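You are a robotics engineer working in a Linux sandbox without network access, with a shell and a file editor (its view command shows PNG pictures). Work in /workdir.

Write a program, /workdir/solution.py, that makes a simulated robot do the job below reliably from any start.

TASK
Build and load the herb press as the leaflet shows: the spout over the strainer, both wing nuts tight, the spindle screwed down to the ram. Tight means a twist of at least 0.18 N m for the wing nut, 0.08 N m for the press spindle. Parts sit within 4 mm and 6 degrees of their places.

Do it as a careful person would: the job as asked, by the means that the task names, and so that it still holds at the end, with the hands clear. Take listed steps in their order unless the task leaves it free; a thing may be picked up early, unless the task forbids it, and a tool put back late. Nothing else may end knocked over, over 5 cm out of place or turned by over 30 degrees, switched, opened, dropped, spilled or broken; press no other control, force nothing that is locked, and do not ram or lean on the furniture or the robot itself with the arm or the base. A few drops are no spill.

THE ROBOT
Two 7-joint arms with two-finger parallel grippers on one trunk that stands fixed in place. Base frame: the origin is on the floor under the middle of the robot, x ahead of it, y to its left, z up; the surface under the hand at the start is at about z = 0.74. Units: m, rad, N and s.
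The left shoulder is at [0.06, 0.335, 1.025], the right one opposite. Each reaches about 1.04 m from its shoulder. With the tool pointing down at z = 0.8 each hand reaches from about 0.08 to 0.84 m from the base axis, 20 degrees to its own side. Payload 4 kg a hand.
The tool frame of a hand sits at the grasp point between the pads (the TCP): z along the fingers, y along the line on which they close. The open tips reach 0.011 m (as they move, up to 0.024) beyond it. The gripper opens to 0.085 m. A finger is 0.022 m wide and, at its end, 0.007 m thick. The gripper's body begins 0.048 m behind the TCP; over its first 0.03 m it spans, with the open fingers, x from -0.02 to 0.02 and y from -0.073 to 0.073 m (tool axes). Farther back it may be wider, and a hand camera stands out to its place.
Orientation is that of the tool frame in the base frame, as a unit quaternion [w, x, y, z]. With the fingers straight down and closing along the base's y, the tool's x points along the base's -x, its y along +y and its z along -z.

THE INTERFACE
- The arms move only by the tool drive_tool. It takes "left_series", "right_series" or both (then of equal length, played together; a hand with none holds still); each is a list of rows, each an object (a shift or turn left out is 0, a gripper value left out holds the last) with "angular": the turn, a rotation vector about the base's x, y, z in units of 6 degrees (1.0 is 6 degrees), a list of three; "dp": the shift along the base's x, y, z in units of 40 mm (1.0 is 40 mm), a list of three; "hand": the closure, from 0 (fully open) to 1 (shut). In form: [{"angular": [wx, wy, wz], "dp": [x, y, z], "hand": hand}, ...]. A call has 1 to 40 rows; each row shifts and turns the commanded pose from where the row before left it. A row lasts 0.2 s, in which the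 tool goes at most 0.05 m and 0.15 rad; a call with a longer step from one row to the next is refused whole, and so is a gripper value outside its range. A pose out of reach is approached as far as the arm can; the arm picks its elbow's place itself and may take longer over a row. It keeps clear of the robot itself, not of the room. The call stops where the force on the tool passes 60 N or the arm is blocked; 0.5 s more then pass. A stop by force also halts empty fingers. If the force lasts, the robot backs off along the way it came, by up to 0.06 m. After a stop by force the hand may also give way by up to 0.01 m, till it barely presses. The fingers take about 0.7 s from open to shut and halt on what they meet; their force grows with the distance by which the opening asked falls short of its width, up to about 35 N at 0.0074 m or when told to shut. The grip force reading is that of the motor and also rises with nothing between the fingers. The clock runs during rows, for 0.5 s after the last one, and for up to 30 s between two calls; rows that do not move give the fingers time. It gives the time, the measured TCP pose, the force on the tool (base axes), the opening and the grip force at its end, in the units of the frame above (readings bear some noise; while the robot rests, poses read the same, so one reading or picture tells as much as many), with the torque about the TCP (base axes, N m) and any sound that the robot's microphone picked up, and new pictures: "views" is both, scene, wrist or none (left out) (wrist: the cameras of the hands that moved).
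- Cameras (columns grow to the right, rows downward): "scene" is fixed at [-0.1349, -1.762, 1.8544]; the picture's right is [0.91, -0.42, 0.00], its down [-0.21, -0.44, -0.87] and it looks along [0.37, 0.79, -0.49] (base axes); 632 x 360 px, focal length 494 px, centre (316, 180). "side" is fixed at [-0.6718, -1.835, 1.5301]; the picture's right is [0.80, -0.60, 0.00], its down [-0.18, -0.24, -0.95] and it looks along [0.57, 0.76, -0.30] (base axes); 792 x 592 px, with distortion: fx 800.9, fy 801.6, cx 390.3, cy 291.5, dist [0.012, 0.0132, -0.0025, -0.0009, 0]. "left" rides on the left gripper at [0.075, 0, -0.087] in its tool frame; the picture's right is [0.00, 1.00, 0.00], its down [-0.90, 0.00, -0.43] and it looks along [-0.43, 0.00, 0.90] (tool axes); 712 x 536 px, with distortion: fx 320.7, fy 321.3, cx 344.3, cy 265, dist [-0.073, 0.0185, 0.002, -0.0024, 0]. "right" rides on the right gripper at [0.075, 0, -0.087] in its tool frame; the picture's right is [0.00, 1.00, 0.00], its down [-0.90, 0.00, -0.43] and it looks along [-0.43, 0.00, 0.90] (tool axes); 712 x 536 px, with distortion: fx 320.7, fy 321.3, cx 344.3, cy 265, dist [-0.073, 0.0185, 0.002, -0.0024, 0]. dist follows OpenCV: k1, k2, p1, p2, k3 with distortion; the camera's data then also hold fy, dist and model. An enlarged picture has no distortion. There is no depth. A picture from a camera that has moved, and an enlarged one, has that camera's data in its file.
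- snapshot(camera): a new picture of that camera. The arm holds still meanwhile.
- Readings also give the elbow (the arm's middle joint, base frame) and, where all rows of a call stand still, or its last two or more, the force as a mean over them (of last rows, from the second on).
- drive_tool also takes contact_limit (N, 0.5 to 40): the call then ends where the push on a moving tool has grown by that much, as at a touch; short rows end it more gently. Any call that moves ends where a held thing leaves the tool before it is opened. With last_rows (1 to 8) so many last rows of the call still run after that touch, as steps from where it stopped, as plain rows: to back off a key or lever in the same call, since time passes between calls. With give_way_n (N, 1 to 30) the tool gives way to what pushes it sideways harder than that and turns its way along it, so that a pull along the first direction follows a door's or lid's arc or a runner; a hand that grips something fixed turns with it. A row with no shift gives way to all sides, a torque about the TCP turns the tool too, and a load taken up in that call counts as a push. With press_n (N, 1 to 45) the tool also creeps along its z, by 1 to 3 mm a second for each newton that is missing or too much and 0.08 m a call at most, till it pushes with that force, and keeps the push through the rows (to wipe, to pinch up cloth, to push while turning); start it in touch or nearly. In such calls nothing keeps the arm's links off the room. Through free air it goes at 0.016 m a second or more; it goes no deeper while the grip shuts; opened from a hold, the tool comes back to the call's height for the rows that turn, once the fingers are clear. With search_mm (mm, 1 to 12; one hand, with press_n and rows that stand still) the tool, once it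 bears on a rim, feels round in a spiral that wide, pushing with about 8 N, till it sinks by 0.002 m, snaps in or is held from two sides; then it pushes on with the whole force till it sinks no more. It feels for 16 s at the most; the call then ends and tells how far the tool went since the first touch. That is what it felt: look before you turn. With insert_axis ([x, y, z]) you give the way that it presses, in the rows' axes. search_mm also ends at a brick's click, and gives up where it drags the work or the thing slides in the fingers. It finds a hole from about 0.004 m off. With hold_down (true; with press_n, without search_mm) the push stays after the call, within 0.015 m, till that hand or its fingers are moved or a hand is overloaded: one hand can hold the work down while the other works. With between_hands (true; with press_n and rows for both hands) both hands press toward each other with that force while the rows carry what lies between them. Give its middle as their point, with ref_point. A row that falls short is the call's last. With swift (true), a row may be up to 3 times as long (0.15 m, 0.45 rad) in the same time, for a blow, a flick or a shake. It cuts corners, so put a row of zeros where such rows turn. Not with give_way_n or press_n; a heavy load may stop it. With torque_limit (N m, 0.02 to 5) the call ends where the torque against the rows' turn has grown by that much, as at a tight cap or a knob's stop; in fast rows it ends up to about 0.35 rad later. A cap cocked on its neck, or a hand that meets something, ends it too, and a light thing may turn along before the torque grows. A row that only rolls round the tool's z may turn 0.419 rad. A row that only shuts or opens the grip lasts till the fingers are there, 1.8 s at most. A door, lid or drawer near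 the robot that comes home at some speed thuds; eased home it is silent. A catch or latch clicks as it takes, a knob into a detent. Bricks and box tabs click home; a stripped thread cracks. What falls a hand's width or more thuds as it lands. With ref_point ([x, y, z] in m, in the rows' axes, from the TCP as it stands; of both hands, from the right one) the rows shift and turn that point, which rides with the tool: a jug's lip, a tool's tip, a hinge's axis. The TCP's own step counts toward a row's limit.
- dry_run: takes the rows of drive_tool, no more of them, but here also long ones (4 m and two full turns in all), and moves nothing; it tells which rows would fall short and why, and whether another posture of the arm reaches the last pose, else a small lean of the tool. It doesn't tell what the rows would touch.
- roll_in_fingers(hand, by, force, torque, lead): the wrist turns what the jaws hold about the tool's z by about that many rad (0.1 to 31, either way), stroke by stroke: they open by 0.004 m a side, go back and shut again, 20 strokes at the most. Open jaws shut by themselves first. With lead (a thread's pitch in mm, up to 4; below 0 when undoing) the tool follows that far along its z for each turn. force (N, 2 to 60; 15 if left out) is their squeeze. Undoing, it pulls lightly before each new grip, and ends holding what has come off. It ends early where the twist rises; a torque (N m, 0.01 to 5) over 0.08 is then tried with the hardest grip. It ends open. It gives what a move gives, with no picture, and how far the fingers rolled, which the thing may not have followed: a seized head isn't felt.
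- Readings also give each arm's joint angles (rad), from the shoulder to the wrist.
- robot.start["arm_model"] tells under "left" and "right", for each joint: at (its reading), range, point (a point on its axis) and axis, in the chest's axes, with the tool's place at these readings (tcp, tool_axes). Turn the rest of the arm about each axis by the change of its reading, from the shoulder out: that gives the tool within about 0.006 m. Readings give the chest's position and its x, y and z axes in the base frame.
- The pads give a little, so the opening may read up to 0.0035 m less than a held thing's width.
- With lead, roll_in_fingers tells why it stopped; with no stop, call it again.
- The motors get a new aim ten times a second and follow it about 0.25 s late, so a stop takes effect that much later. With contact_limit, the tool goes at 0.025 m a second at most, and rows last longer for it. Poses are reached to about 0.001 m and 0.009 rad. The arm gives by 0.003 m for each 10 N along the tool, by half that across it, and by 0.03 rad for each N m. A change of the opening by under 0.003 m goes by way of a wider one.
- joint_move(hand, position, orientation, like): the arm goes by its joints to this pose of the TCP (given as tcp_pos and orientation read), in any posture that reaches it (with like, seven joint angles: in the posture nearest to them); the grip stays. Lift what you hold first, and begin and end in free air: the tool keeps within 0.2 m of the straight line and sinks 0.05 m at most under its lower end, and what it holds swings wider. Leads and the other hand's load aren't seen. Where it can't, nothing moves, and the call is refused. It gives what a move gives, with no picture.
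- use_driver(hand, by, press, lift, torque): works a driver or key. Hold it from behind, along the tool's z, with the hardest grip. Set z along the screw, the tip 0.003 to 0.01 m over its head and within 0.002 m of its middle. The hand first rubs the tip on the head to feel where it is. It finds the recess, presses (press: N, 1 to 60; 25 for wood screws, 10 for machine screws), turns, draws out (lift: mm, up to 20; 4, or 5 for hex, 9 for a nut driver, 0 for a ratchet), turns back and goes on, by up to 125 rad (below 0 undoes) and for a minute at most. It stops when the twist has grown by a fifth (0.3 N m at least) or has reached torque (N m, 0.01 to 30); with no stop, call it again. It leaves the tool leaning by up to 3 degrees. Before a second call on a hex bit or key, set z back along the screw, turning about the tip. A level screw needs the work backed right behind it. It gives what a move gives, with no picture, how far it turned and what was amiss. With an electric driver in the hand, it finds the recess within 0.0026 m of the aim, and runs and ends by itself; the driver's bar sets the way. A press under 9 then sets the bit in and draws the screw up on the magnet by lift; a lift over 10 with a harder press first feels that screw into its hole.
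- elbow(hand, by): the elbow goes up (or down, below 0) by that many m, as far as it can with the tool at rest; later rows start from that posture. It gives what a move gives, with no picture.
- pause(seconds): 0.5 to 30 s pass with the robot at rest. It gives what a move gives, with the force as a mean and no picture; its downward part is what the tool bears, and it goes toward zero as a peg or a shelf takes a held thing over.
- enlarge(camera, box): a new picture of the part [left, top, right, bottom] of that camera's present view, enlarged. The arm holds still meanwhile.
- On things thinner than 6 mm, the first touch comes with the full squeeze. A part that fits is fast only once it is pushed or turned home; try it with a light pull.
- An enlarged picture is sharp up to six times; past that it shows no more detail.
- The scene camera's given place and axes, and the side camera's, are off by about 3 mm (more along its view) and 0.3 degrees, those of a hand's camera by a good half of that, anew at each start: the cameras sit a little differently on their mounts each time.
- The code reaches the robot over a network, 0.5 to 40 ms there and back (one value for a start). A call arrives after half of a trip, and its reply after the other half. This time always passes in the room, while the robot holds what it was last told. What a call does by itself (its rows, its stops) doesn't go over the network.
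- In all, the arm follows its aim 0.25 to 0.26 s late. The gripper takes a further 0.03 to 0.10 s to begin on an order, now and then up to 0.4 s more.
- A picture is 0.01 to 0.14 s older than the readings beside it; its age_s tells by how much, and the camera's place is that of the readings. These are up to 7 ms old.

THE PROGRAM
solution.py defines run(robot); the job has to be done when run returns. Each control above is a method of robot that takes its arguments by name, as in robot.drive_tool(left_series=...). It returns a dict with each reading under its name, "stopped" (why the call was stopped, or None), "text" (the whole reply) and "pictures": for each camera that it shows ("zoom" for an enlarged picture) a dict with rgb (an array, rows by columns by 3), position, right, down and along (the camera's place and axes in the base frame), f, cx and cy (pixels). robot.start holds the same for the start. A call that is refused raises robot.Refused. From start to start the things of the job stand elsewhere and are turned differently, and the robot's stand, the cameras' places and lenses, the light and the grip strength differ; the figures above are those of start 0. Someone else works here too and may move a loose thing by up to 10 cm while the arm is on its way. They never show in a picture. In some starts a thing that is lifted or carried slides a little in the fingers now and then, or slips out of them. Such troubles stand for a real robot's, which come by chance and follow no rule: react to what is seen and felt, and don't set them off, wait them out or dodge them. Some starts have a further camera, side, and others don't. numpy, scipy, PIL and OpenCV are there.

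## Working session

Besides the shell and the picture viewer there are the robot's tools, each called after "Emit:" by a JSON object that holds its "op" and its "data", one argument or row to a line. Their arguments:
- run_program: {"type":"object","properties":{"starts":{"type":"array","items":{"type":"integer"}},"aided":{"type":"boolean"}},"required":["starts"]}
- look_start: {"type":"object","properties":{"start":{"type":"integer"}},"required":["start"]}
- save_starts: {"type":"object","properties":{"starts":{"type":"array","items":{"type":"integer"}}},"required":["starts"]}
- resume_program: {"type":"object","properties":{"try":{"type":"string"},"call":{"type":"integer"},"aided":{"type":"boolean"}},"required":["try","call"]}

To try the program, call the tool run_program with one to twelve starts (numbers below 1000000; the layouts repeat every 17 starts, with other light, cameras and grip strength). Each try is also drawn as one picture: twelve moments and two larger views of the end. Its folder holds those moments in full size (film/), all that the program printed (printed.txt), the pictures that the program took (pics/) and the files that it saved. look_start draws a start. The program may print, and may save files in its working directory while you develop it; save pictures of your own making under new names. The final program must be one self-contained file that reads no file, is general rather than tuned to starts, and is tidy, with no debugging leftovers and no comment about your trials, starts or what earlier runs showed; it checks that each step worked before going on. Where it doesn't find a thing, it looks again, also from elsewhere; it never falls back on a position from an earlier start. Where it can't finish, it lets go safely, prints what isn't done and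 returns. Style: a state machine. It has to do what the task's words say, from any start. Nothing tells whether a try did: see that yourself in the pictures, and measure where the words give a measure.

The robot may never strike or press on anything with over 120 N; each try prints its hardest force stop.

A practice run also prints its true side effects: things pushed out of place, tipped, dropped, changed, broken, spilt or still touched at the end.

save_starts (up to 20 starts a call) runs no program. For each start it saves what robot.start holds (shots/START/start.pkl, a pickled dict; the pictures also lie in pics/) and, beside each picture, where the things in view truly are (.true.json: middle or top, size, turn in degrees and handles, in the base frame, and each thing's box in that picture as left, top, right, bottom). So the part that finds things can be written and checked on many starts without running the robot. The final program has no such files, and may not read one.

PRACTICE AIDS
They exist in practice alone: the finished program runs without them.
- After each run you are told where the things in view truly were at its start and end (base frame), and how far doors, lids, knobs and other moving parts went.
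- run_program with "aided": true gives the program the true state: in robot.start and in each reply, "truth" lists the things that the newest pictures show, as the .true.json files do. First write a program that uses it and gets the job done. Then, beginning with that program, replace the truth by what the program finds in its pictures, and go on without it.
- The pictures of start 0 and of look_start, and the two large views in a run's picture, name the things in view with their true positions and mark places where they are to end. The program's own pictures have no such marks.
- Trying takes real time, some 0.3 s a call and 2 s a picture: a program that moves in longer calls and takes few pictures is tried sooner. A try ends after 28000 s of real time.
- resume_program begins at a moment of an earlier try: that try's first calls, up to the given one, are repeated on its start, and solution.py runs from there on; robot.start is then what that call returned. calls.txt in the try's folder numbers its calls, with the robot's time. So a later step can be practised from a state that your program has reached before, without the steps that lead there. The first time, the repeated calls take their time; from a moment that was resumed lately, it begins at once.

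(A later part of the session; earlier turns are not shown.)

```bash
cd /workdir && cat src/45_search.py src/50_arm.py
```

```text
# ---------------------------------------------------------------- finding things

WHOLE_TABLE = ((0.2, -0.72), (1.05, 0.72))


def thin(rows, most):
    return rows[::max(1, math.ceil(len(rows) / most))]


def matches(shape, pose, steps, views, others, blur):
    """How well edges and colours agree with the views after each step (shift and turn), and how much is in sight."""
    pivot = pose(shape.middle)
    turns = Rotation.from_rotvec(steps[:, 3:]).as_matrix().transpose(0, 2, 1)

    def moved(points):
        return (points - pivot) @ turns + (pivot + steps[:, None, :3])

    edges, sight = np.zeros(len(steps)), 1e-6
    sums, counts = dict.fromkeys(shape.patches, 0.05), dict.fromkeys(shape.patches, 0.1)
    for view in views:
        points, across = (thin(a, 110) for a in view.edges(shape, pose, others, 330))
        if len(points) < 8:
            continue
        weight = min(1, len(points) / min(60, len(shape.edge_points) / 2))
        pixels = view.project(moved(points))
        u, v = np.moveaxis(unit(view.project(moved(points + MM * across)) - pixels), -1, 0)
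        grain = view.lookup(view.grain(view.blur_step(blur * view.scale(pivot))), pixels)
        edges += weight * (grain[..., 0] * (u * u - v * v) + grain[..., 1] * 2 * u * v).mean(1)
        sight += weight
        for colour, patch in shape.patches.items():
            points = pose(thin(patch, 36))
            points = points[view.sees(points + 2 * MM * pose.axis, shape, pose, others)]
            if len(points):
                share = len(points) / len(thin(patch, 36))
                tones = view.lookup(view.tone(view.blur_step(0.5 * MM * view.scale(pivot))), view.project(moved(points)))
                sums[colour] = sums[colour] + share * view.likeness(colour, tones).mean(1)
                counts[colour] += share
    colours = math.prod(sums[c] / counts[c] for c in sums) ** (1 / len(sums))
    return edges / sight, colours + 0 * edges, sight


def quality(shape, pose, views, others):
    """How surely the views show the shape at this pose, from 0 to 1, and how many views' worth of it is in sight."""
    edges, colours, sight = matches(shape, pose, np.zeros((1, 6)), views, others, 0.5 * MM)
    return max(edges[0], 0) * colours[0], sight


def agreement(shape, pose, views, others):
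    """How well the shape's edges alone agree with the views."""
    return matches(shape, pose, np.zeros((1, 6)), views, others, 0.3 * MM)[0][0]


def seek(shape, pose, views, others, spread, rounds=4):
    """The best match near a pose, by rounds of trials that draw together round the better ones."""
    random = np.random.default_rng(0)
    lever = np.array([1, 1, 1] + [shape.radius / 2] * 3)
    mixing, count = spread, 60 * max(1, int((np.linalg.norm(spread * lever, axis=1) > 0.5 * MM).sum()))
    for _ in range(rounds):
        steps = random.standard_normal((count, 6)) @ mixing
        steps[0] = 0
        blur = np.clip(0.4 * np.linalg.norm(mixing * lever, axis=0).max(), 0.5 * MM, 2.5 * MM)
        edges, colours, _ = matches(shape, pose, steps, views, others, blur)
        best = steps[np.argsort(-(edges + 0.5 * colours))[:count // 10]]
        step = best[:len(best) // 3].mean(0)
        values, vectors = np.linalg.eigh((best - step).T @ (best - step) / len(best) + 0.01 * spread.T @ spread)
        mixing = np.sqrt(np.maximum(values, 0))[:, None] * vectors.T
        pose = pose.turned(step[3:], pose(shape.middle)).shifted(step[:3])
    return pose


def plan_of(views, colour, corner, cell, size):
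    """How much each cell of a level grid has the colour, over the views that show it."""
    seen = np.array([view.onto_plane(view.unblocked, corner, cell, size) for view in views])
    like = np.array([view.onto_plane(view.colour_image(colour), corner, cell, size) for view in views])
    return ((like * seen).sum(0) + 0.03) / (seen.sum(0) + 0.1)


def table_outline(views):
    """The corners of the part of the table that the views show."""
    cell, corner = 5 * MM, np.array([0.15, -0.85, TABLE])
    wood = (plan_of(views, "wood", corner, cell, (200, 340)) > 0.55).astype(np.uint8)
    cells = np.argwhere(cv2.morphologyEx(wood, cv2.MORPH_OPEN, np.ones((4, 4))))
    return cv2.convexHull((corner[:2] + cells * cell).astype(np.float32))[:, 0]


def within(outline, points):
    """How far points lie inside a convex outline."""
    inward = unit(np.roll(outline, -1, 0) - outline) @ np.array([[0, 1], [-1, 0]])
    return (points[..., :2] @ inward.T - (outline * inward).sum(1)).min(-1)


def colour_hints(shape, stances, views, region, allowed):
    """Poses, among the stances shifted about the region, at which the views show the shape's colours."""
    cell = 2 * MM if shape.radius < 0.12 else 4 * MM
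    margin = math.ceil((shape.radius + 0.1 * (shape.radius > 0.2) + 0.02) / cell)
    inner = tuple(int(n) for n in np.subtract(region[1], region[0]) / cell)
    corner, size = np.array(region[0]) - margin * cell, tuple(n + 2 * margin for n in inner)

    @lru_cache(None)
    def plan(colour, level):
        return plan_of(views, colour, np.r_[corner, level * 2 * cell], cell, size)

    best, which = np.zeros(inner, np.float32), np.zeros(inner, int)
    for index, stance in enumerate(stances):
        score = 1
        for colour, patch in shape.patches.items():
            points, total = stance(thin(patch, 32)), 0
            for x, y, z in points:
                i, j = margin + round(x / cell), margin + round(y / cell)
                layer = plan(colour.removeprefix("not "), round(z / (2 * cell)))
                total = total + layer[i:i + inner[0], j:j + inner[1]]
            share = total / len(points)
            score = score * ((1 - share) ** 3 if colour.startswith("not ") else share + 0.2 * (colour == "grey"))
        which[score > best] = index
        best = np.maximum(best, score)
    floor = 0.05 * best.max()
    for _ in range(300):
        i, j = np.unravel_index(best.argmax(), inner)
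        if best[i, j] <= floor:
            return
        pose = stances[which[i, j]].shifted([region[0][0] + i * cell, region[0][1] + j * cell, 0])
        if allowed(pose):
            floor = max(floor, 0.2 * best[i, j])
            yield pose
        cv2.circle(best, (int(j), int(i)), int(0.9 * shape.radius / cell), 0, -1)


def overlap(shape, pose, others):
    """The share of a shape that lies inside the frame or a tray, or that shares its spot with some other thing."""
    points, shares = pose(shape.skin(shape.radius / 6)), [0]
    for other, place in others:
        if np.linalg.norm(place(other.middle) - pose(shape.middle)) < shape.radius + other.radius:
            bears = any(other is kind.shape for kind in SUPPORTS)
            shares.append((other.distance(place.local(points), 1 if bears else 0) <= 0).mean())
    return max(shares)


def settle(kind, hint, views, others, shift, twist):
    """The best match for a thing that rests near the hinted pose, as (quality, pose)."""
    shape = kind.shape
    rise, lean = kind.slack
    spread = freedom((shift, shift, rise), (lean, lean, twist * bool(kind.fold)))
    near = [view for view in views if view.inside(view.project(hint(shape.skin(0.02)))).mean() > 0.3]
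    pose = refine(shape, seek(shape, hint, near, others, spread), near, others, spread, (1.5, 1, 0.8, 0.8))
    merit, sight = quality(shape, pose, near, others)
    return merit * min(1, sight), pose


def ground(points, others):
    """The height of the table, tray or frame plate under the points."""
    level = np.full(points.shape[:-1], TABLE)
    for shape, pose in others:
        if any(shape is kind.shape for kind in SUPPORTS):
            corner = shape.boxes[0][1]
            level[(abs(pose.local(points)[..., :2]) < corner[:2]).all(-1)] = TABLE + corner[2]
    return level


def fit_resting(kind, pose, views, others):
    """Fit a thing to the views. It lies flat on the ground, unless something props it up."""
    shape, (rise, lean), twist = kind.shape, kind.slack, 5 * bool(kind.fold)
    free = refine(shape, pose, views, others, freedom((3, 3, rise), (lean, lean, twist)))
    drop, ray = ground(free.p, others) - free.p[2], free(shape.middle) - views[-1].camera.p
    if abs(drop) > 8 * MM or angle_between(free.axis, EZ) > 10 * DEG:
        return free
    laid = refine(shape, upright(free).shifted(ray * drop / ray[2]), views, others, freedom((3, 3, 0), (0, 0, twist)))
    propped = clearance(laid(shape.skin(3 * MM)) + 1 * MM * EZ, others, 1) < -0.3 * MM
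    poorer = agreement(shape, laid, views[-1:], others) < 0.75 * agreement(shape, free, views[-1:], others)
    note("   resting", (free.p - laid.p) / MM, angle_between(free.axis, EZ) / DEG, "propped" * int(propped), "poorer" * int(poorer), agreement(shape, laid, views[-1:], others), agreement(shape, free, views[-1:], others))  # dev
    return free if propped or poorer else laid


def best_fit(shape, starts, view, others, spread):
    """The best of the fits from several starts, as (agreement, pose). Each start comes with a handicap."""
    def trial(start, handicap):
        pose = refine(shape, start, [view], others, spread, (2, 1.3, 0.8, 0.5))
        return agreement(shape, pose, [view], others) - handicap - 15 * np.linalg.norm(pose.p - start.p), pose

    return max((trial(*entry) for entry in starts), key=lambda entry: entry[0])


def fit_held(kind, expected, view, others):
    """Fit a thing that is between the fingers. It may have slid in them, and swung about the line between them."""
    tool, lean, twist = view.tool, bool(kind.slack[1]), bool(kind.fold)
    level = flat(tool.p, tool.yaw).R
    moves = [(0, slide, tip) for slide in (0, 2, 4, 7) for tip in ((0, -5, 5, -11, 11) if lean else (0,))]
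    moves += [(aside, slide, 0) for aside in (-3, 3, -6, 6) for slide in (0, 3)]
    starts = [(expected.turned(level[:, 1] * tip * DEG, tool(12 * MM * EZ)).shifted(level @ [aside, 0, -slide] * MM),
               0.02 * abs(aside) + 0.003 * slide + 0.005 * abs(tip)) for aside, slide, tip in moves]
    return best_fit(kind.shape, starts, view, others, freedom((0.6, 0.5, 1.2), (0.5 * lean, 1.2 * lean, 2 * twist), level))


def fit_seated(kind, seat, view, others, turns=(0,)):
    """Fit a thing that should be on its seat, turned by about one of these angles."""
    lean, twist = 1.5 * bool(kind.slack[1]), 4 * bool(kind.fold)
    shifts = [EX * 0] + [flat((0, 0, 0), heading * DEG)(EX * 2.2 * MM) for heading in range(0, 360, 60)]
    starts = [(seat.turned(EZ * turn * DEG).shifted(shift), 0) for shift in shifts for turn in turns]
    return best_fit(kind.shape, starts, view, others, freedom((1.2, 1.2, 1), (lean, lean, twist)))


def search(kind, views, others, table, region=WHOLE_TABLE, wanted=1):
    """The likeliest places where things of this kind stand upright or nearly so, as (quality, pose)."""
    shape = kind.shape
    turn = 2 * math.pi / kind.fold if kind.fold else 0
    count = max(1, round(turn / np.clip(0.012 / shape.radius, 4 * DEG, 15 * DEG)))
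    stances = [flat(EZ * (TABLE + z * MM), turn * i / count) for z in kind.heights for i in range(count)]

    def free(pose, rivals, rise, share):
        return kind in FIXTURES or overlap(shape, pose.shifted(rise * EZ), rivals) < share

    hints = colour_hints(shape, stances, views, region,
                         lambda pose: within(table, pose.p) > -0.01 and free(pose, others, 6 * MM, 0.6))
    found, kept = [], []
    for tried, hint in enumerate(islice(hints, 2 if kind in FIXTURES else 10 * wanted), 1):
        for pose in (hint, hint.turned(EZ * math.pi))[:1 + (kind in (FRAME, CREAM_TRAY))]:
            found.append(settle(kind, pose, views, others, 6 if kind in FIXTURES else 3, 0.6 * turn / count / DEG))
        kept = []
        for merit, pose in sorted(found, key=lambda entry: -entry[0]):
            if merit > kind.least and free(pose, others + [(shape, place) for _, place in kept], 3 * MM, 0.3):
                kept.append((merit, pose))
        if sum(merit > 1.5 * kind.least for merit, _ in kept) >= wanted and (tried > wanted or kind in FIXTURES):
            break
    return kept[:wanted]


# ---------------------------------------------------------------- arms

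OPEN = 0.085
WRIST = 0.3095
NEAREST, FARTHEST, EASY_REACH = 0.28, 0.731, 0.715
LAST_ROLL = 2.4
USUAL_POSTURE = [-0.4, 0.45, -1.0, 1.5, 0.4, 1.5, 2.5]
STILL = [{}, {}]


class Setback(Exception):
    """Something did not go as planned."""


class Arm:
    """One arm, with its gripper and its camera."""

    def __init__(self, robot, hand):
        self.robot, self.hand = robot, hand
        self.side = 1 if hand == "left" else -1
        self.shoulder = np.add(robot.start["chest position"], [0.06, 0.335 * self.side, 0])
        self.lens = robot.start["pictures"][hand]
        self.mounts, self.mount, self.mount_error, self.wood = [], None, Pose(), None
        self.sway = np.zeros(3)
        self.read(robot.start)

    def read(self, reply):
        def reading(name):
            return np.array(reply[f"{self.hand}_{name}"])
        self.tool = Pose(reading("tcp_pos"), Rotation.from_quat(np.roll(reading("orientation"), -1)).as_matrix())
        self.gap, self.joints = float(reading("finger_gap")), reading("joint angles")
        self.force, self.moment = reading("ft_force"), reading("moment")
        self.reply = reply  # dev
        return reply["stopped"]

    def look(self, point=None, radius=0.05, box=None):
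        """A picture of all that the camera sees, or of what lies within the radius of a point."""
        size = np.array(self.lens["rgb"].shape[1::-1])
        if point is not None:
            x, y, depth = (self.tool @ self.mount).local(point)
            ray = np.array([x, y]) / max(depth, 0.03)
            middle = [self.lens["cx"], self.lens["cy"]] + self.lens["f"] * ray * (1 + self.lens["dist"][0] * ray @ ray)
            half = size * np.clip(self.lens["f"] * radius / max(depth, 0.03) / size[1], 0.1, 0.5)
            middle = np.clip(middle, half, size - half)
            box = [*(middle - half), *(middle + half)]
        reply = self.robot.enlarge(camera=self.hand, box=[int(v) for v in box or (0, 0, *size)])
        view = View(reply["pictures"]["zoom"], self)
        if len(self.mounts) < 30:
            self.mounts.append(self.tool.inverse() @ view.nominal)
            self.mount = mean_pose(self.mounts)
        self.tool = view.tool
        return view

    # What the arm can do

    def stretch(self, pose):
        """The line from the shoulder to the wrist."""
        return pose.p - WRIST * pose.axis - self.shoulder

    def heading(self, pose):
        x, y, _ = self.stretch(pose)
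        return math.atan2(y, x)

    def roll(self, pose):
        """About where the last joint stands at this pose."""
        return wrap(2.9 + self.side * (self.heading(pose) - pose.yaw))

    def rolled(self, point, roll):
        """The tool pointing down at a point, with the last joint at about this angle."""
        pose = Pose(point, DOWN)
        return pose.turned(EZ * self.side * (self.roll(pose) - roll))

    def strain(self, pose):
        """How awkward a pose is for this arm; infinite where it is out of reach."""
        length, across = np.linalg.norm(self.stretch(pose)), -self.side * pose.p[1]
        if not NEAREST < length < FARTHEST or across > 0.27:
            return math.inf
        return (max(length - 0.65, 0) / 0.045) ** 3 + (max(abs(self.roll(pose)) - 2, 0) / 0.45) ** 2 + (
            max(across, 0) / 0.15) ** 2

    def within_reach(self, pose, limit=EASY_REACH):
        """The pose, leaning as far as it must for the wrist to get there."""
        for _ in range(6):
            line = self.stretch(pose)
            excess = np.linalg.norm(line) - np.clip(np.linalg.norm(line), NEAREST, limit)
            lever = np.cross(pose.axis, unit(line))
            pose = pose.turned(lever * np.clip(excess / WRIST / max(lever @ lever, 0.1), -0.2, 0.2))
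        return pose

    def sweep(self, start, goal):
        """Poses along the line from start to goal, turning the way that the last joint allows."""
        left = start.R.T @ swing(goal.axis, start.axis) @ goal.R
        roll = math.atan2(left[1, 0], left[0, 0])
        last_joint = self.joints[6] + self.side * (self.heading(goal) - self.heading(self.tool) + roll)
        if abs(last_joint - 0.35) > math.pi and abs(roll) > 0.3:
            roll -= math.copysign(2 * math.pi, last_joint * self.side)
        turn = math.hypot(roll, angle_between(start.axis, goal.axis))
        count = math.ceil(max(np.linalg.norm(goal.p - start.p) / 0.04, turn / 0.13, 1))
        return [Pose(start.p + t * (goal.p - start.p),
                     swing(start.axis, start.axis + t * (goal.axis - start.axis)) @ start.R @ rot(EZ * roll * t))
                for t in np.arange(count + 1) / count]

    # Moving

    @property
    def steady(self):
        """The tool's pose without the little sway that differs from move to move."""
        return self.tool.shifted(-self.sway)

    def rows(self, poses, step=0.045, turn_step=0.145):
        """The rows that take the tool from where it stands through the poses."""
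        rows = []
        for a, b in zip([self.steady, *poses], poses):
            shift, turn = b.p - a.p, rotvec(b.R @ a.R.T)
            count = math.ceil(max(np.linalg.norm(shift) / step, np.linalg.norm(turn) / turn_step, 1))
            rows += [{"dp": (shift / count / 0.04).tolist(), "angular": (turn / count / (6 * DEG)).tolist()}] * count
        return rows

    @staticmethod
    def opening(gap):
        return {"hand": float(np.clip(1 - gap / OPEN, 0, 1))}

    def drive(self, rows, **options):
        """Play the rows; gives the reason where they were stopped."""
        for first in range(0, len(rows), 40):
            series = rows[first:first + 40]
            expected = self.steady.p + 0.04 * np.sum([row.get("dp", np.zeros(3)) for row in series], axis=0)
            stopped = self.read(self.robot.drive_tool(**{f"{self.hand}_series": series}, **options))
            off = self.tool.p - expected
            self.sway = 0.5 * off * (not stopped and np.linalg.norm(off) < 2 * MM)
            trace(self, len(rows), options)  # dev
            if stopped:
                return stopped
        return None

    def follow(self, poses, gap=None):
        """Move through free air, and come to rest."""
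        rows = self.rows(poses) + STILL
        if gap is not None:
            rows[0] = rows[0] | self.opening(gap)
        stopped = self.drive(rows)
        if stopped:
            raise Setback(f"the {self.hand} arm was stopped: {stopped}")

    def go(self, pose, within):
        """Move a short way to a pose, and correct what is left."""
        for _ in range(3):
            off = pose.p - self.steady.p
            if np.linalg.norm(off * [1, 1, 0.5]) < within and np.linalg.norm(rotvec(pose.R @ self.tool.R.T)) < 0.012:
                return
            self.follow([pose])
        if np.linalg.norm(pose.p - self.tool.p) > within + 3 * MM:
            raise Setback(f"the {self.hand} arm falls short")

    def feel(self, shift, force, step=1.5 * MM, **options):
        """Move by a shift until the tool meets this force; tells whether it did."""
        return bool(self.drive(self.rows([self.steady.shifted(shift)], step), contact_limit=force, **options))

    def pull(self, height, force):
        """Draw the tool up with this force at the most; tells whether it came."""
        start = self.tool.p[2]
        return not self.feel(height * EZ, force, min(height / 8, 4 * MM)) and self.tool.p[2] > start + 0.4 * height

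    def set_gap(self, gap):
        self.drive([self.opening(gap)])

    def spin(self, angle, step, lead=0, **options):
        """Turn the upright tool anticlockwise, rising by the lead for each turn; gives the reason for a stop."""
        count = max(1, math.ceil(abs(angle) / step))
        row = {"angular": [0, 0, angle / count / (6 * DEG)], "dp": [0, 0, angle / count / (2 * math.pi) * lead / 0.04]}
        return self.drive([row] * count + [{}], **options)

    def spin_left(self, sense):
        """How far the last joint still lets the tool turn anticlockwise (sense 1) or clockwise (sense -1)."""
        return LAST_ROLL + sense * self.side * self.joints[6]

    def straighten(self, pose):
        """Bring an arm whose shoulder or elbow is folded the other way into its usual posture."""
        if self.joints[1] < 0 or self.joints[2] > 0.5:
            orientation = np.roll(Rotation.from_matrix(pose.R).as_quat(), 1).tolist()
            with suppress(self.robot.Refused):
                self.read(self.robot.joint_move(hand=self.hand, position=pose.p.tolist(), orientation=orientation,
                                                like=USUAL_POSTURE))
                trace(self, 0, "joint_move")  # dev
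```

```bash
cd /workdir && cat src/60_plan.py
```

```text
# ---------------------------------------------------------------- planning

@dataclass(eq=False)
class Thing:
    kind: Kind
    pose: Pose
    views: list = field(default_factory=list)
    seated: bool = False

    @property
    def middle(self):
        return self.pose(self.kind.shape.middle)


@dataclass(eq=False)
class Step:
    """A picture of the leaflet: a kind of part and its place on the frame, in mm.

    entry: how far it slides in or over. guide: the part whose middle it has to meet, if not the frame itself.
    pitch, travel, twist: a thread's lead, about how far it is screwed down, and the torque to leave it with, in N m.
    """
    kind: Kind
    spot: tuple
    height: float
    entry: float
    guide: Kind = None
    pitch: float = 0
    travel: float = 0
    twist: float = 0
    thing: Thing = None


def leaflet_steps():
    return [
        Step(CUP, RING, 12, 6),
        Step(STRAINER, RING, 34, 8, CUP),
        Step(PAN, PEDESTAL, 58, 5),
        Step(DISC, PEDESTAL, 67, 9, PAN),
        Step(BAG, PEDESTAL, 78, 1, DISC),
        Step(BASKET, PEDESTAL, 67, 36, DISC),
        Step(RAM, PEDESTAL, 103, 19, BASKET),
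        Step(BEAM, PEDESTAL, 153, 33),
        *(Step(COLLAR, post, 169, 17) for post in POSTS),
        *(Step(NUT, post, 185.5, 1, pitch=1.5, travel=7.5, twist=0.35) for post in POSTS),
        Step(SPINDLE, PEDESTAL, 172, 1, BEAM, pitch=5, travel=26.5, twist=0.2),
    ]


@dataclass(eq=False)
class Grip:
    """The tool's pose in the frame of the thing that it holds."""
    pose: Pose
    width: float
    cost: float


@dataclass
class Hold:
    """A way to hold a part, in mm and degrees.

    heights: of the fingertips, the best first. places: of the middle of the jaws at heading 0.
    """
    width: float
    heights: tuple
    headings: tuple = (0,)
    places: tuple = ((0, 0),)
    cost: float = 0


HOLDS = {
    CUP: [Hold(46, (12,))],
    STRAINER: [Hold(50, (8,))],
    PAN: [Hold(4, (10.8,), range(0, 360, 30), ((0, 50.3), (0, -50.3)))],
    DISC: [Hold(50.4, (1.5, 4))],
    BAG: [Hold(48, (5,))],
    BASKET: [Hold(58.5, (32,))],
    RAM: [Hold(23.7, (22,))],
    BEAM: [Hold(37.6, (2, 7)), Hold(21.4, (2, 7), places=((33, 0), (-33, 0)), cost=2),
           Hold(21.4, (2, 7), places=((48, 0), (-48, 0)), cost=3)],
    COLLAR: [Hold(23, (1.3, 3.5))],
    NUT: [Hold(19, (1.3, 4)), Hold(19, (1.3, 4), (-22, 22), cost=1.5)],
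    SPINDLE: [Hold(51.5, (52, 42), (0, 15))],
}
# For screwing: how much wider the fingers open between strokes, and the height of their tips.
THREAD_HOLDS = {NUT: (36, 3), SPINDLE: (12, 54)}
LEANS = (0, -12, 12, -24, 24, -36)
ROOM = 12 * MM


@lru_cache(None)
def grips(kind):
    found = []
    for hold in HOLDS[kind]:
        width = hold.width * MM
        for heading, (x, y), (rank, height), lean in product(hold.headings, hold.places, enumerate(hold.heights), LEANS):
            turn, sin = rot(-EY * lean * DEG) @ DOWN, math.sin(lean * DEG)
            tips = np.array([x + 12 * sin, y, height + 11 * abs(sin)]) * MM
            pose = flat((0, 0, 0), heading * DEG) @ Pose(tips - fingertip(width) * turn[:, 2], turn)
            if gripper_shape(width + 8 * MM).distance(pose.local(kind.shape.skin(3 * MM))).min() > 0:
                found.append(Grip(pose, width, hold.cost + rank + (lean / 13) ** 2))
    return found


def hand_points(gap):
    return gripper_shape(round(min(gap, OPEN), 3)).skin(6 * MM)


def alike(pose, fold):
    """The poses in which a thing looks the same as in this one."""
    count = fold or 24
    return [pose @ flat((0, 0, 0), 2 * math.pi * i / count) for i in range(count)]


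def clearance(points, others, stretch=8, most=ROOM):
    """How far the points keep from the table and from the others. Heights count stretch times."""
    low, high = points.min(0), points.max(0)
    least = min(most, stretch * (low[2] - TABLE))
    for shape, pose in others:
        middle = pose(shape.middle)
        if np.linalg.norm(middle - np.clip(middle, low, high)) < shape.radius + most:
            local = pose.local(points)
            near = local[((local > shape.bounds[0] - [most, most, 1]) & (local < shape.bounds[1] + most)).all(1)]
            if len(near):
                least = min(least, shape.distance(near, stretch, filled=True).min())
    return least


def tightness(tool, gaps, others):
    """A cost for the want of room round the hand at this pose, with its fingers at each of the gaps."""
    room = clearance(tool(np.vstack([hand_points(gap) for gap in gaps])), others)
    return 8 * (1 - room / ROOM) ** 2 + 30 * (room < 2 * MM) if room > -1 * MM else math.inf


def cheapest(options, extra_cost):
    """The least sum of a known cost and one that takes time to tell, with its option."""
    best = (math.inf, None)
    for cost, option in sorted(options, key=lambda entry: entry[0]):
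        if cost >= best[0]:
            break
        best = min(best, (cost + extra_cost(option), option), key=lambda entry: entry[0])
    return best


def plan_taking(arm, thing, grip, others):
    """The cost of the best way to take a thing with this grip, and that way: the tool's pose and its opening."""
    options = []
    for pose in alike(thing.pose, thing.kind.fold):
        tool = pose @ grip.pose
        cost = arm.strain(tool) + 0.02 * abs(wrap(tool.yaw - arm.tool.yaw))
        options += [(cost + extra, (tool, grip.width + spare)) for spare, extra in ((14 * MM, 0), (7 * MM, 1.5))]
    return cheapest(options, lambda way: tightness(way[0], (way[1], grip.width), others))


def plan_placing(arm, grip, places, others, step=None):
    """The cost of the best way to leave a held thing at one of the places, and that place."""
    threaded = step is not None and step.pitch > 0
    if threaded and angle_between(grip.pose.axis, -EZ) > 5 * DEG:
        return math.inf, None
    above = ((step.entry if step else 0) + 2) * MM * EZ
    options = []
    for place in places:
        tool = place @ grip.pose
        if threaded:
            cost = arm.strain(arm.rolled(tool.p + above, 0)) + 3 * wrap(arm.roll(tool) + 2.1 * arm.side) ** 2
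        else:
            cost = max(arm.strain(tool), arm.strain(tool.shifted(above))) + 0.05 * abs(wrap(tool.yaw - arm.tool.yaw))
        options.append((cost, place))
    gaps = (grip.width, grip.width + 9 * MM)
    return cheapest(options, lambda place: tightness((place @ grip.pose).shifted(1.5 * MM * EZ), gaps, others))


def free_spots(shape, table, others):
    """Places on the table or in a tray, clear of the others, where a thing can be set down, each with a cost."""
    spots = np.array([(x, y, 0) for x in np.arange(0.3, 0.75, 0.012) for y in np.arange(-0.4, 0.4, 0.012)])
    spots[:, 2] = ground(spots, others)
    room = within(table, spots)
    for other, pose in others:
        room = np.minimum(room, other.distance(pose.local(spots + 2 * MM * EZ), 100, filled=True))
    room -= np.hypot(*shape.skin(0.01)[:, :2].T).max()
    keep = (room > 8 * MM) & (spots[:, 2] < TABLE + 8 * MM)
    return zip(4 * np.maximum(1 - room[keep] / 0.04, 0), spots[keep])


def relief(others):
    """A function that gives, for points, the height that keeps them well clear of the others and the table."""
    cell, size = 5 * MM, 400

    def cells(points):
        return tuple(np.clip(np.rint(points[:, :2] / cell + [100, 200]).astype(int), 0, size - 1).T)

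    heights = np.full((size, size), TABLE + 0.05, np.float32)
    for shape, pose in others:
        points = pose(shape.skin(max(cell, shape.radius / 20)))
        np.maximum.at(heights, cells(points), points[:, 2] + 17 * MM)
    heights = cv2.dilate(heights, cv2.getStructuringElement(cv2.MORPH_ELLIPSE, (9, 9)))
    return lambda points: heights[cells(points)]


def route(arm, goal, points, others, least):
    """Poses up, over and down to the goal, no higher than it takes to keep the points of hand and load clear."""
    safe, line, needs = relief(others), arm.sweep(arm.tool, goal), []

    def at(pose, height):
        return arm.within_reach(Pose([*pose.p[:2], height], pose.R))

    for pose in line:
        needs.append(least)
        for _ in range(3):
            moving = at(pose, needs[-1])(points)
            needs[-1] += max((safe(moving) - moving[:, 2]).max(), 0)
    needs = np.max([needs[:1] + needs[:-1], needs, needs[1:] + needs[-1:]], axis=0)
    needs[0], needs[-1] = max(needs[0], arm.tool.p[2]), max(needs[-1], goal.p[2])
    heights = np.minimum(np.maximum.accumulate(needs), np.maximum.accumulate(needs[::-1])[::-1])
    up, down = (np.arange(pose.p[2], top, 0.04)[1:] for pose, top in ((arm.tool, heights[0]), (goal, heights[-1])))
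    return [*(at(arm.tool, z) for z in up), *map(at, line, heights), *(at(goal, z) for z in down[::-1]), goal]
```

```bash
cd /workdir && sed -n 1,290p src/70_job.py
```

```text
# ---------------------------------------------------------------- the job

class State(Enum):
    SURVEY = auto()
    FIND = auto()
    CHOOSE = auto()
    APPROACH = auto()
    GRASP = auto()
    CARRY = auto()
    SET_DOWN = auto()
    ALIGN = auto()
    INSERT = auto()
    START_THREAD = auto()
    REGRIP = auto()
    SCREW = auto()
    TIGHTEN = auto()
    CHECK = auto()
    RECOVER = auto()
    FINISH = auto()


# Where the hands stand to look over the table: x, the lean outward in degrees, and y of the left and the right hand.
STATIONS = ((0.40, 0, 0.14, -0.44), (0.40, 0, 0.44, -0.14), (0.62, 10, 0.44, -0.14), (0.62, 10, 0.14, -0.44))
OTHER_STATIONS = ((0.32, -8, 0.30, -0.30), (0.52, 4, 0.52, -0.02), (0.70, 16, 0.30, -0.30), (0.52, 4, 0.02, -0.52))
SEARCH_ORDER = (TEAL_TRAY, CREAM_TRAY, LEAFLET, PAN, BEAM, DISC, SPINDLE, BAG, STRAINER, CUP, BASKET, RAM, COLLAR, NUT)
DETOUR = 20
MOST_SETBACKS = 9


class Job:
    """The state machine. Each state is a method that gives the next state."""

    def __init__(self, robot):
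        self.robot = robot
        self.arms = [Arm(robot, "left"), Arm(robot, "right")]
        self.steps = leaflet_steps()
        self.things, self.table, self.frame = [], None, None
        self.arm = self.step = self.thing = self.grip = self.taking = self.place = None
        self.direct, self.holding, self.setbacks = True, False, 0
        self.turned = self.idle_force = self.idle_twist = None

    def run(self, state=State.SURVEY):
        while state:
            checkpoint(self, state)  # dev
            try:
                state = getattr(self, state.name.lower())()
            except (Setback, self.robot.Refused) as setback:
                print(f"{state.name.lower()}: {setback}")
                self.setbacks += 1
                state = State.RECOVER if self.setbacks < MOST_SETBACKS else State.FINISH

    # What is known about the table

    def others(self, *but):
        return [(thing.kind.shape, thing.pose) for thing in self.things if thing not in but]

    def loose(self, kind):
        return [thing for thing in self.things if thing.kind is kind and not thing.seated]

    def missing(self, kind):
        return kind.count - sum(thing.kind is kind for thing in self.things)

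    def seat(self, step):
        """Where a step's part belongs."""
        seat = self.frame.pose @ flat(np.array([*step.spot, step.height]) * MM)
        for thing in self.things:
            if thing.seated and thing.kind is step.guide:
                seat.p[:2] = thing.pose.p[:2]
        return seat

    def seats(self, step):
        """All the poses in which a step's part may meet its seat."""
        return alike(self.seat(step), 0 if step.pitch else step.kind.fold)

    def move_frame(self, pose):
        change = pose @ self.frame.pose.inverse()
        for thing in self.things:
            if thing.seated or thing is self.frame:
                thing.pose = change @ thing.pose

    def take_stock(self, views, region=WHOLE_TABLE):
        """Search the views for all that is missing."""
        for kind in filter(self.missing, SEARCH_ORDER):
            for merit, pose in search(kind, views, self.others(), self.table, region, self.missing(kind)):
                note("found", kind.name, merit, pose.p, round(pose.yaw / DEG), round(angle_between(pose.axis, EZ) / DEG))  # dev
                self.things.append(Thing(kind, pose, [view for view in views if view.inside(view.project(pose.p))]))

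    def search_near(self, thing, views):
        """Look for a thing round where it was; tells whether it was found."""
        but = [other for other in self.things if other is thing or thing is self.frame and other.seated]
        region = (thing.pose.p[:2] - 0.14, thing.pose.p[:2] + 0.14)
        for merit, pose in search(thing.kind, views, self.others(*but), self.table, region):
            note("found again", thing.kind.name, merit, pose.p, (pose.p - thing.pose.p) / MM)  # dev
            if thing is self.frame:
                self.move_frame(pose)
            thing.pose, thing.views = pose, list(views)
            return True
        return False

    def review(self, view):
        """Follow the things in a wide picture that are no longer where they were."""
        for thing in self.things:
            if not thing.seated and not (self.holding and thing is self.thing):
                merit, sight = quality(thing.kind.shape, thing.pose, [view], self.others(thing))
                in_view = view.inside(view.project(thing.pose(thing.kind.shape.skin(0.02)))).mean() > 0.8
                if in_view and sight > 0.9 and merit < 0.4 * thing.kind.least:
                    note("poor", thing.kind.name, merit, sight)  # dev
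                    self.search_near(thing, [view])

    def sight(self, thing):
        """Fit a loose thing to a new close picture; tells whether it is there."""
        kind, others = thing.kind, self.others(thing)
        view = self.arm.look(thing.middle, kind.shape.radius + 0.015)
        merit, anew = settle(kind, thing.pose, [view], others, 2.5, 4)
        note("sight", kind.name, merit, (anew.p - thing.pose.p) / MM)  # dev
        if merit < 0.6 * kind.least:
            show("missed", view, kind, anew, others)  # dev
            return False
        thing.views = thing.views + [view]
        thing.pose = fit_resting(kind, thing.pose, thing.views, others)
        if quality(kind.shape, thing.pose, [view], others)[0] < 0.7 * merit:
            thing.views, thing.pose = [view], fit_resting(kind, anew, [view], others)
        note("   at", thing.pose.p, "yaw %.1f" % (thing.pose.yaw / DEG), "tilt", angle_between(thing.pose.axis, EZ) / DEG, "views", len(thing.views), quality(kind.shape, thing.pose, [view], others)[0])  # dev
        show("sight", view, kind, thing.pose, others)  # dev
        return True

    def sight_frame(self):
        """Fit the frame to a new picture."""
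        view, others = self.arm.look(self.frame.middle - 0.03 * EZ, 0.13), self.others(self.frame)
        pose = refine(FRAME.shape, self.frame.pose, [view], others, freedom((4, 4, 0), (0, 0, 2)))
        merit = quality(FRAME.shape, pose, [view], others)[0]
        note("frame", merit, (pose.p - self.frame.pose.p) / MM, (pose.yaw - self.frame.pose.yaw) / DEG)  # dev
        show("frame", view, FRAME, pose, others)  # dev
        if merit > FRAME.least:
            self.move_frame(pose)
        elif self.search_near(self.frame, [view, self.arm.look()]):
            raise Setback("the press frame has moved")

    def sight_load(self):
        """Fit the held thing to a new picture: it may sit a little off in the fingers, or have slid."""
        arm, thing = self.arm, self.thing
        self.check_hold()
        view, others = arm.look(thing.middle, thing.kind.shape.radius + 0.012), self.others(thing)
        expected = view.tool @ self.grip.pose.inverse()
        merit, thing.pose = fit_held(thing.kind, expected, view, others)
        note("load", merit, (thing.pose.p - expected.p) @ view.tool.R / MM, rotvec(thing.pose.R @ expected.R.T) @ view.tool.R / DEG)  # dev
        show("load", view, thing.kind, thing.pose, others, expected=expected)  # dev
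        self.grip = Grip(thing.pose.inverse() @ view.tool, self.grip.width, 0)

    def close_fingers(self):
        width = self.grip.width
        self.arm.set_gap(width - 10 * MM)
        if abs(self.arm.gap - width) > min(4 * MM, width / 2):
            raise Setback(f"the fingers did not close on the {self.thing.kind.name} as expected")
        self.holding = True

    def has_hold(self):
        return self.holding and self.arm.gap > max(self.grip.width - 5 * MM, self.grip.width / 2)

    def check_hold(self):
        self.thing.pose = self.arm.tool @ self.grip.pose.inverse()
        if not self.has_hold():
            raise Setback(f"the {self.thing.kind.name} has left the fingers")

    # Moving about

    def look_over_table(self, stations):
        views = []
        for x, lean, *ys in stations:
            goals = [Pose((x, y, 1.09), rot(-EY * lean * DEG) @ DOWN) for y in ys]
            series = [arm.rows(arm.sweep(arm.tool, goal)) for arm, goal in zip(self.arms, goals)]
            length = max(map(len, series)) + 2
            left, right = ([Arm.opening(OPEN)] + rows + [{}] * (length - len(rows)) for rows in series)
            for first in range(0, length + 1, 40):
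                reply = self.robot.drive_tool(left_series=left[first:first + 40], right_series=right[first:first + 40])
                if any([arm.read(reply) for arm in self.arms]):
                    raise Setback(f"the arms were stopped: {reply['stopped']}")
            note("both", *[(a.tool.p, a.joints) for a in self.arms])  # dev
            views += [arm.look(box=(110, 0, 602, 370)) for arm in self.arms]
        return views

    def travel(self, arm, goal, gap=None):
        """Take a hand, with what it holds, over everything to the goal."""
        loaded = self.holding and arm is self.arm
        points = thin(hand_points(max(arm.gap, gap or 0)), 1600)
        if loaded:
            points = np.vstack([points, self.grip.pose.local(self.thing.kind.shape.skin(6 * MM))])
        goal = arm.within_reach(goal)
        least = (min if loaded else max)(arm.tool.p[2], goal.p[2])
        arm.follow(route(arm, goal, points, self.others(*[self.thing] * loaded), least), gap)
        arm.go(goal, 4 * MM)

    def park(self, arm):
        goal = arm.rolled((0.41, 0.53 * arm.side, 1.06), 1.5)
        if np.linalg.norm(arm.tool.p - goal.p) > 0.02:
            self.travel(arm, goal)

    def use(self, arm):
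        self.arm = arm
        self.park(self.arms[arm is self.arms[0]])

    def rise(self, height):
        arm = self.arm
        arm.follow([arm.within_reach(arm.tool.shifted(t * height * EZ), FARTHEST - 0.015 * t) for t in (0.25, 0.5, 1)])

    def let_go(self):
        """Open the fingers a little and draw them up clear of the thing."""
        arm, shape = self.arm, self.thing.kind.shape
        arm.set_gap(self.grip.width + 9 * MM)
        self.holding = False
        self.rise(max(self.thing.pose.p[2] + shape.bounds[1, 2] + 0.055 - arm.tool.p[2], 0.03))

    def lower(self, force):
        """Lower the held part until it bears; gives how far it stayed above its place."""
        arm, goal = self.arm, self.place @ self.grip.pose
        arm.feel(EZ * (goal.p[2] - 4 * MM - arm.tool.p[2]), force)
        self.check_hold()
        note("lowered", (arm.tool.p - goal.p) / MM)  # dev
        return arm.tool.p[2] - goal.p[2]

    # Planning

    def plan(self, steps, things):
        """Pick the step, the part, the arm and the grip that are easiest together."""
        def cost_of(option):
            step, thing, arm, grip = option
            others = self.others(thing)
            taking, way = plan_taking(arm, thing, grip, others)
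            if taking == math.inf:
                return taking
            placing = plan_placing(arm, grip, self.seats(step), others, step)[0]
            ways[option] = way, placing < DETOUR
            return taking + min(placing, DETOUR)

        ways = {}
        options = [(option[3].cost + 0.3 * (option[2] is not self.arm), option)
                   for option in product(steps, things, self.arms, grips(things[0].kind))]
        cost, option = cheapest(options, cost_of)
        if option is None:
            raise Setback(f"there is no way to take hold of the {things[0].kind.name}")
        self.step, self.thing, arm, self.grip = option
        self.taking, self.direct = ways[option]
        note("plan", arm.hand, "cost", cost, "grip", self.grip.cost, self.grip.width, "direct", self.direct, "open", self.taking[1], "yaw", self.taking[0].yaw / DEG, "lean", angle_between(self.taking[0].axis, -EZ) / DEG)  # dev
        self.use(arm)

    def free_place(self):
        """A clear place that the hand reaches and from which the part can be taken well to its seat."""
        others, seat = self.others(self.thing), self.seat(self.step)
        ease = {arm: arm.strain(arm.rolled(seat.p + 0.03 * EZ, 0)) for arm in self.arms}
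        options = []
        for cost, spot in free_spots(self.thing.kind.shape, self.table, others):
            retaking = min(ease[arm] + arm.strain(arm.rolled(spot + 0.03 * EZ, 0)) for arm in self.arms)
            leaving = self.arm.strain(self.arm.rolled(spot + 0.03 * EZ, 0))
            options.append((cost + retaking + leaving + 3 * np.linalg.norm(spot - seat.p), flat(spot)))
        options.sort(key=lambda entry: entry[0])
        plans = [(cost, *plan_placing(self.arm, self.grip, alike(spot, 0), others)) for cost, spot in options[:60:5]]
        place = min(plans, key=lambda plan: plan[0] + plan[1], default=[None])[-1]
        if place is None:
            raise Setback(f"there is no free place to set the {self.thing.kind.name} down")
        return place

    def over_part(self, gap):
        """The planned grasp, raised until the fingertips are this far over the part."""
        tool, top = self.taking[0], self.thing.pose(self.thing.kind.shape.skin(0.01))[:, 2].max()
        return tool.shifted(EZ * max(top + gap + 0.024 - tool.p[2], 0.01))

    def over_place(self, gap):
        """The tool's pose with the held part this far over where it first meets its place."""
        return (self.place @ self.grip.pose).shifted(EZ * (gap + self.direct * self.step.entry * MM))

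    def aim_at_seat(self):
        """Aim the held part at its seat, turned as little as may be; tells whether the hand can take it there."""
        held, step = upright(self.thing.pose), self.step
        self.place = Pose(self.seat(step).p, held.R)
        if step.kind.fold and not step.pitch:
            self.place = min(self.seats(step), key=lambda seat: abs(wrap(seat.yaw - held.yaw)))
        return plan_placing(self.arm, self.grip, [self.place], self.others(self.thing), step)[0] < math.inf

    # The states

    def survey(self):
        """Look over the whole table, set the cameras true on the frame, and find everything."""
        for arm in self.arms:
            arm.straighten(Pose((0.4, 0.3 * arm.side, 1.12), DOWN))
        views = self.look_over_table(OTHER_STATIONS if self.setbacks % 2 else STATIONS)
        for arm in self.arms:
            arm.wood = wood_tone([view for view in views if view.arm is arm])
        self.table = table_outline(views)
```

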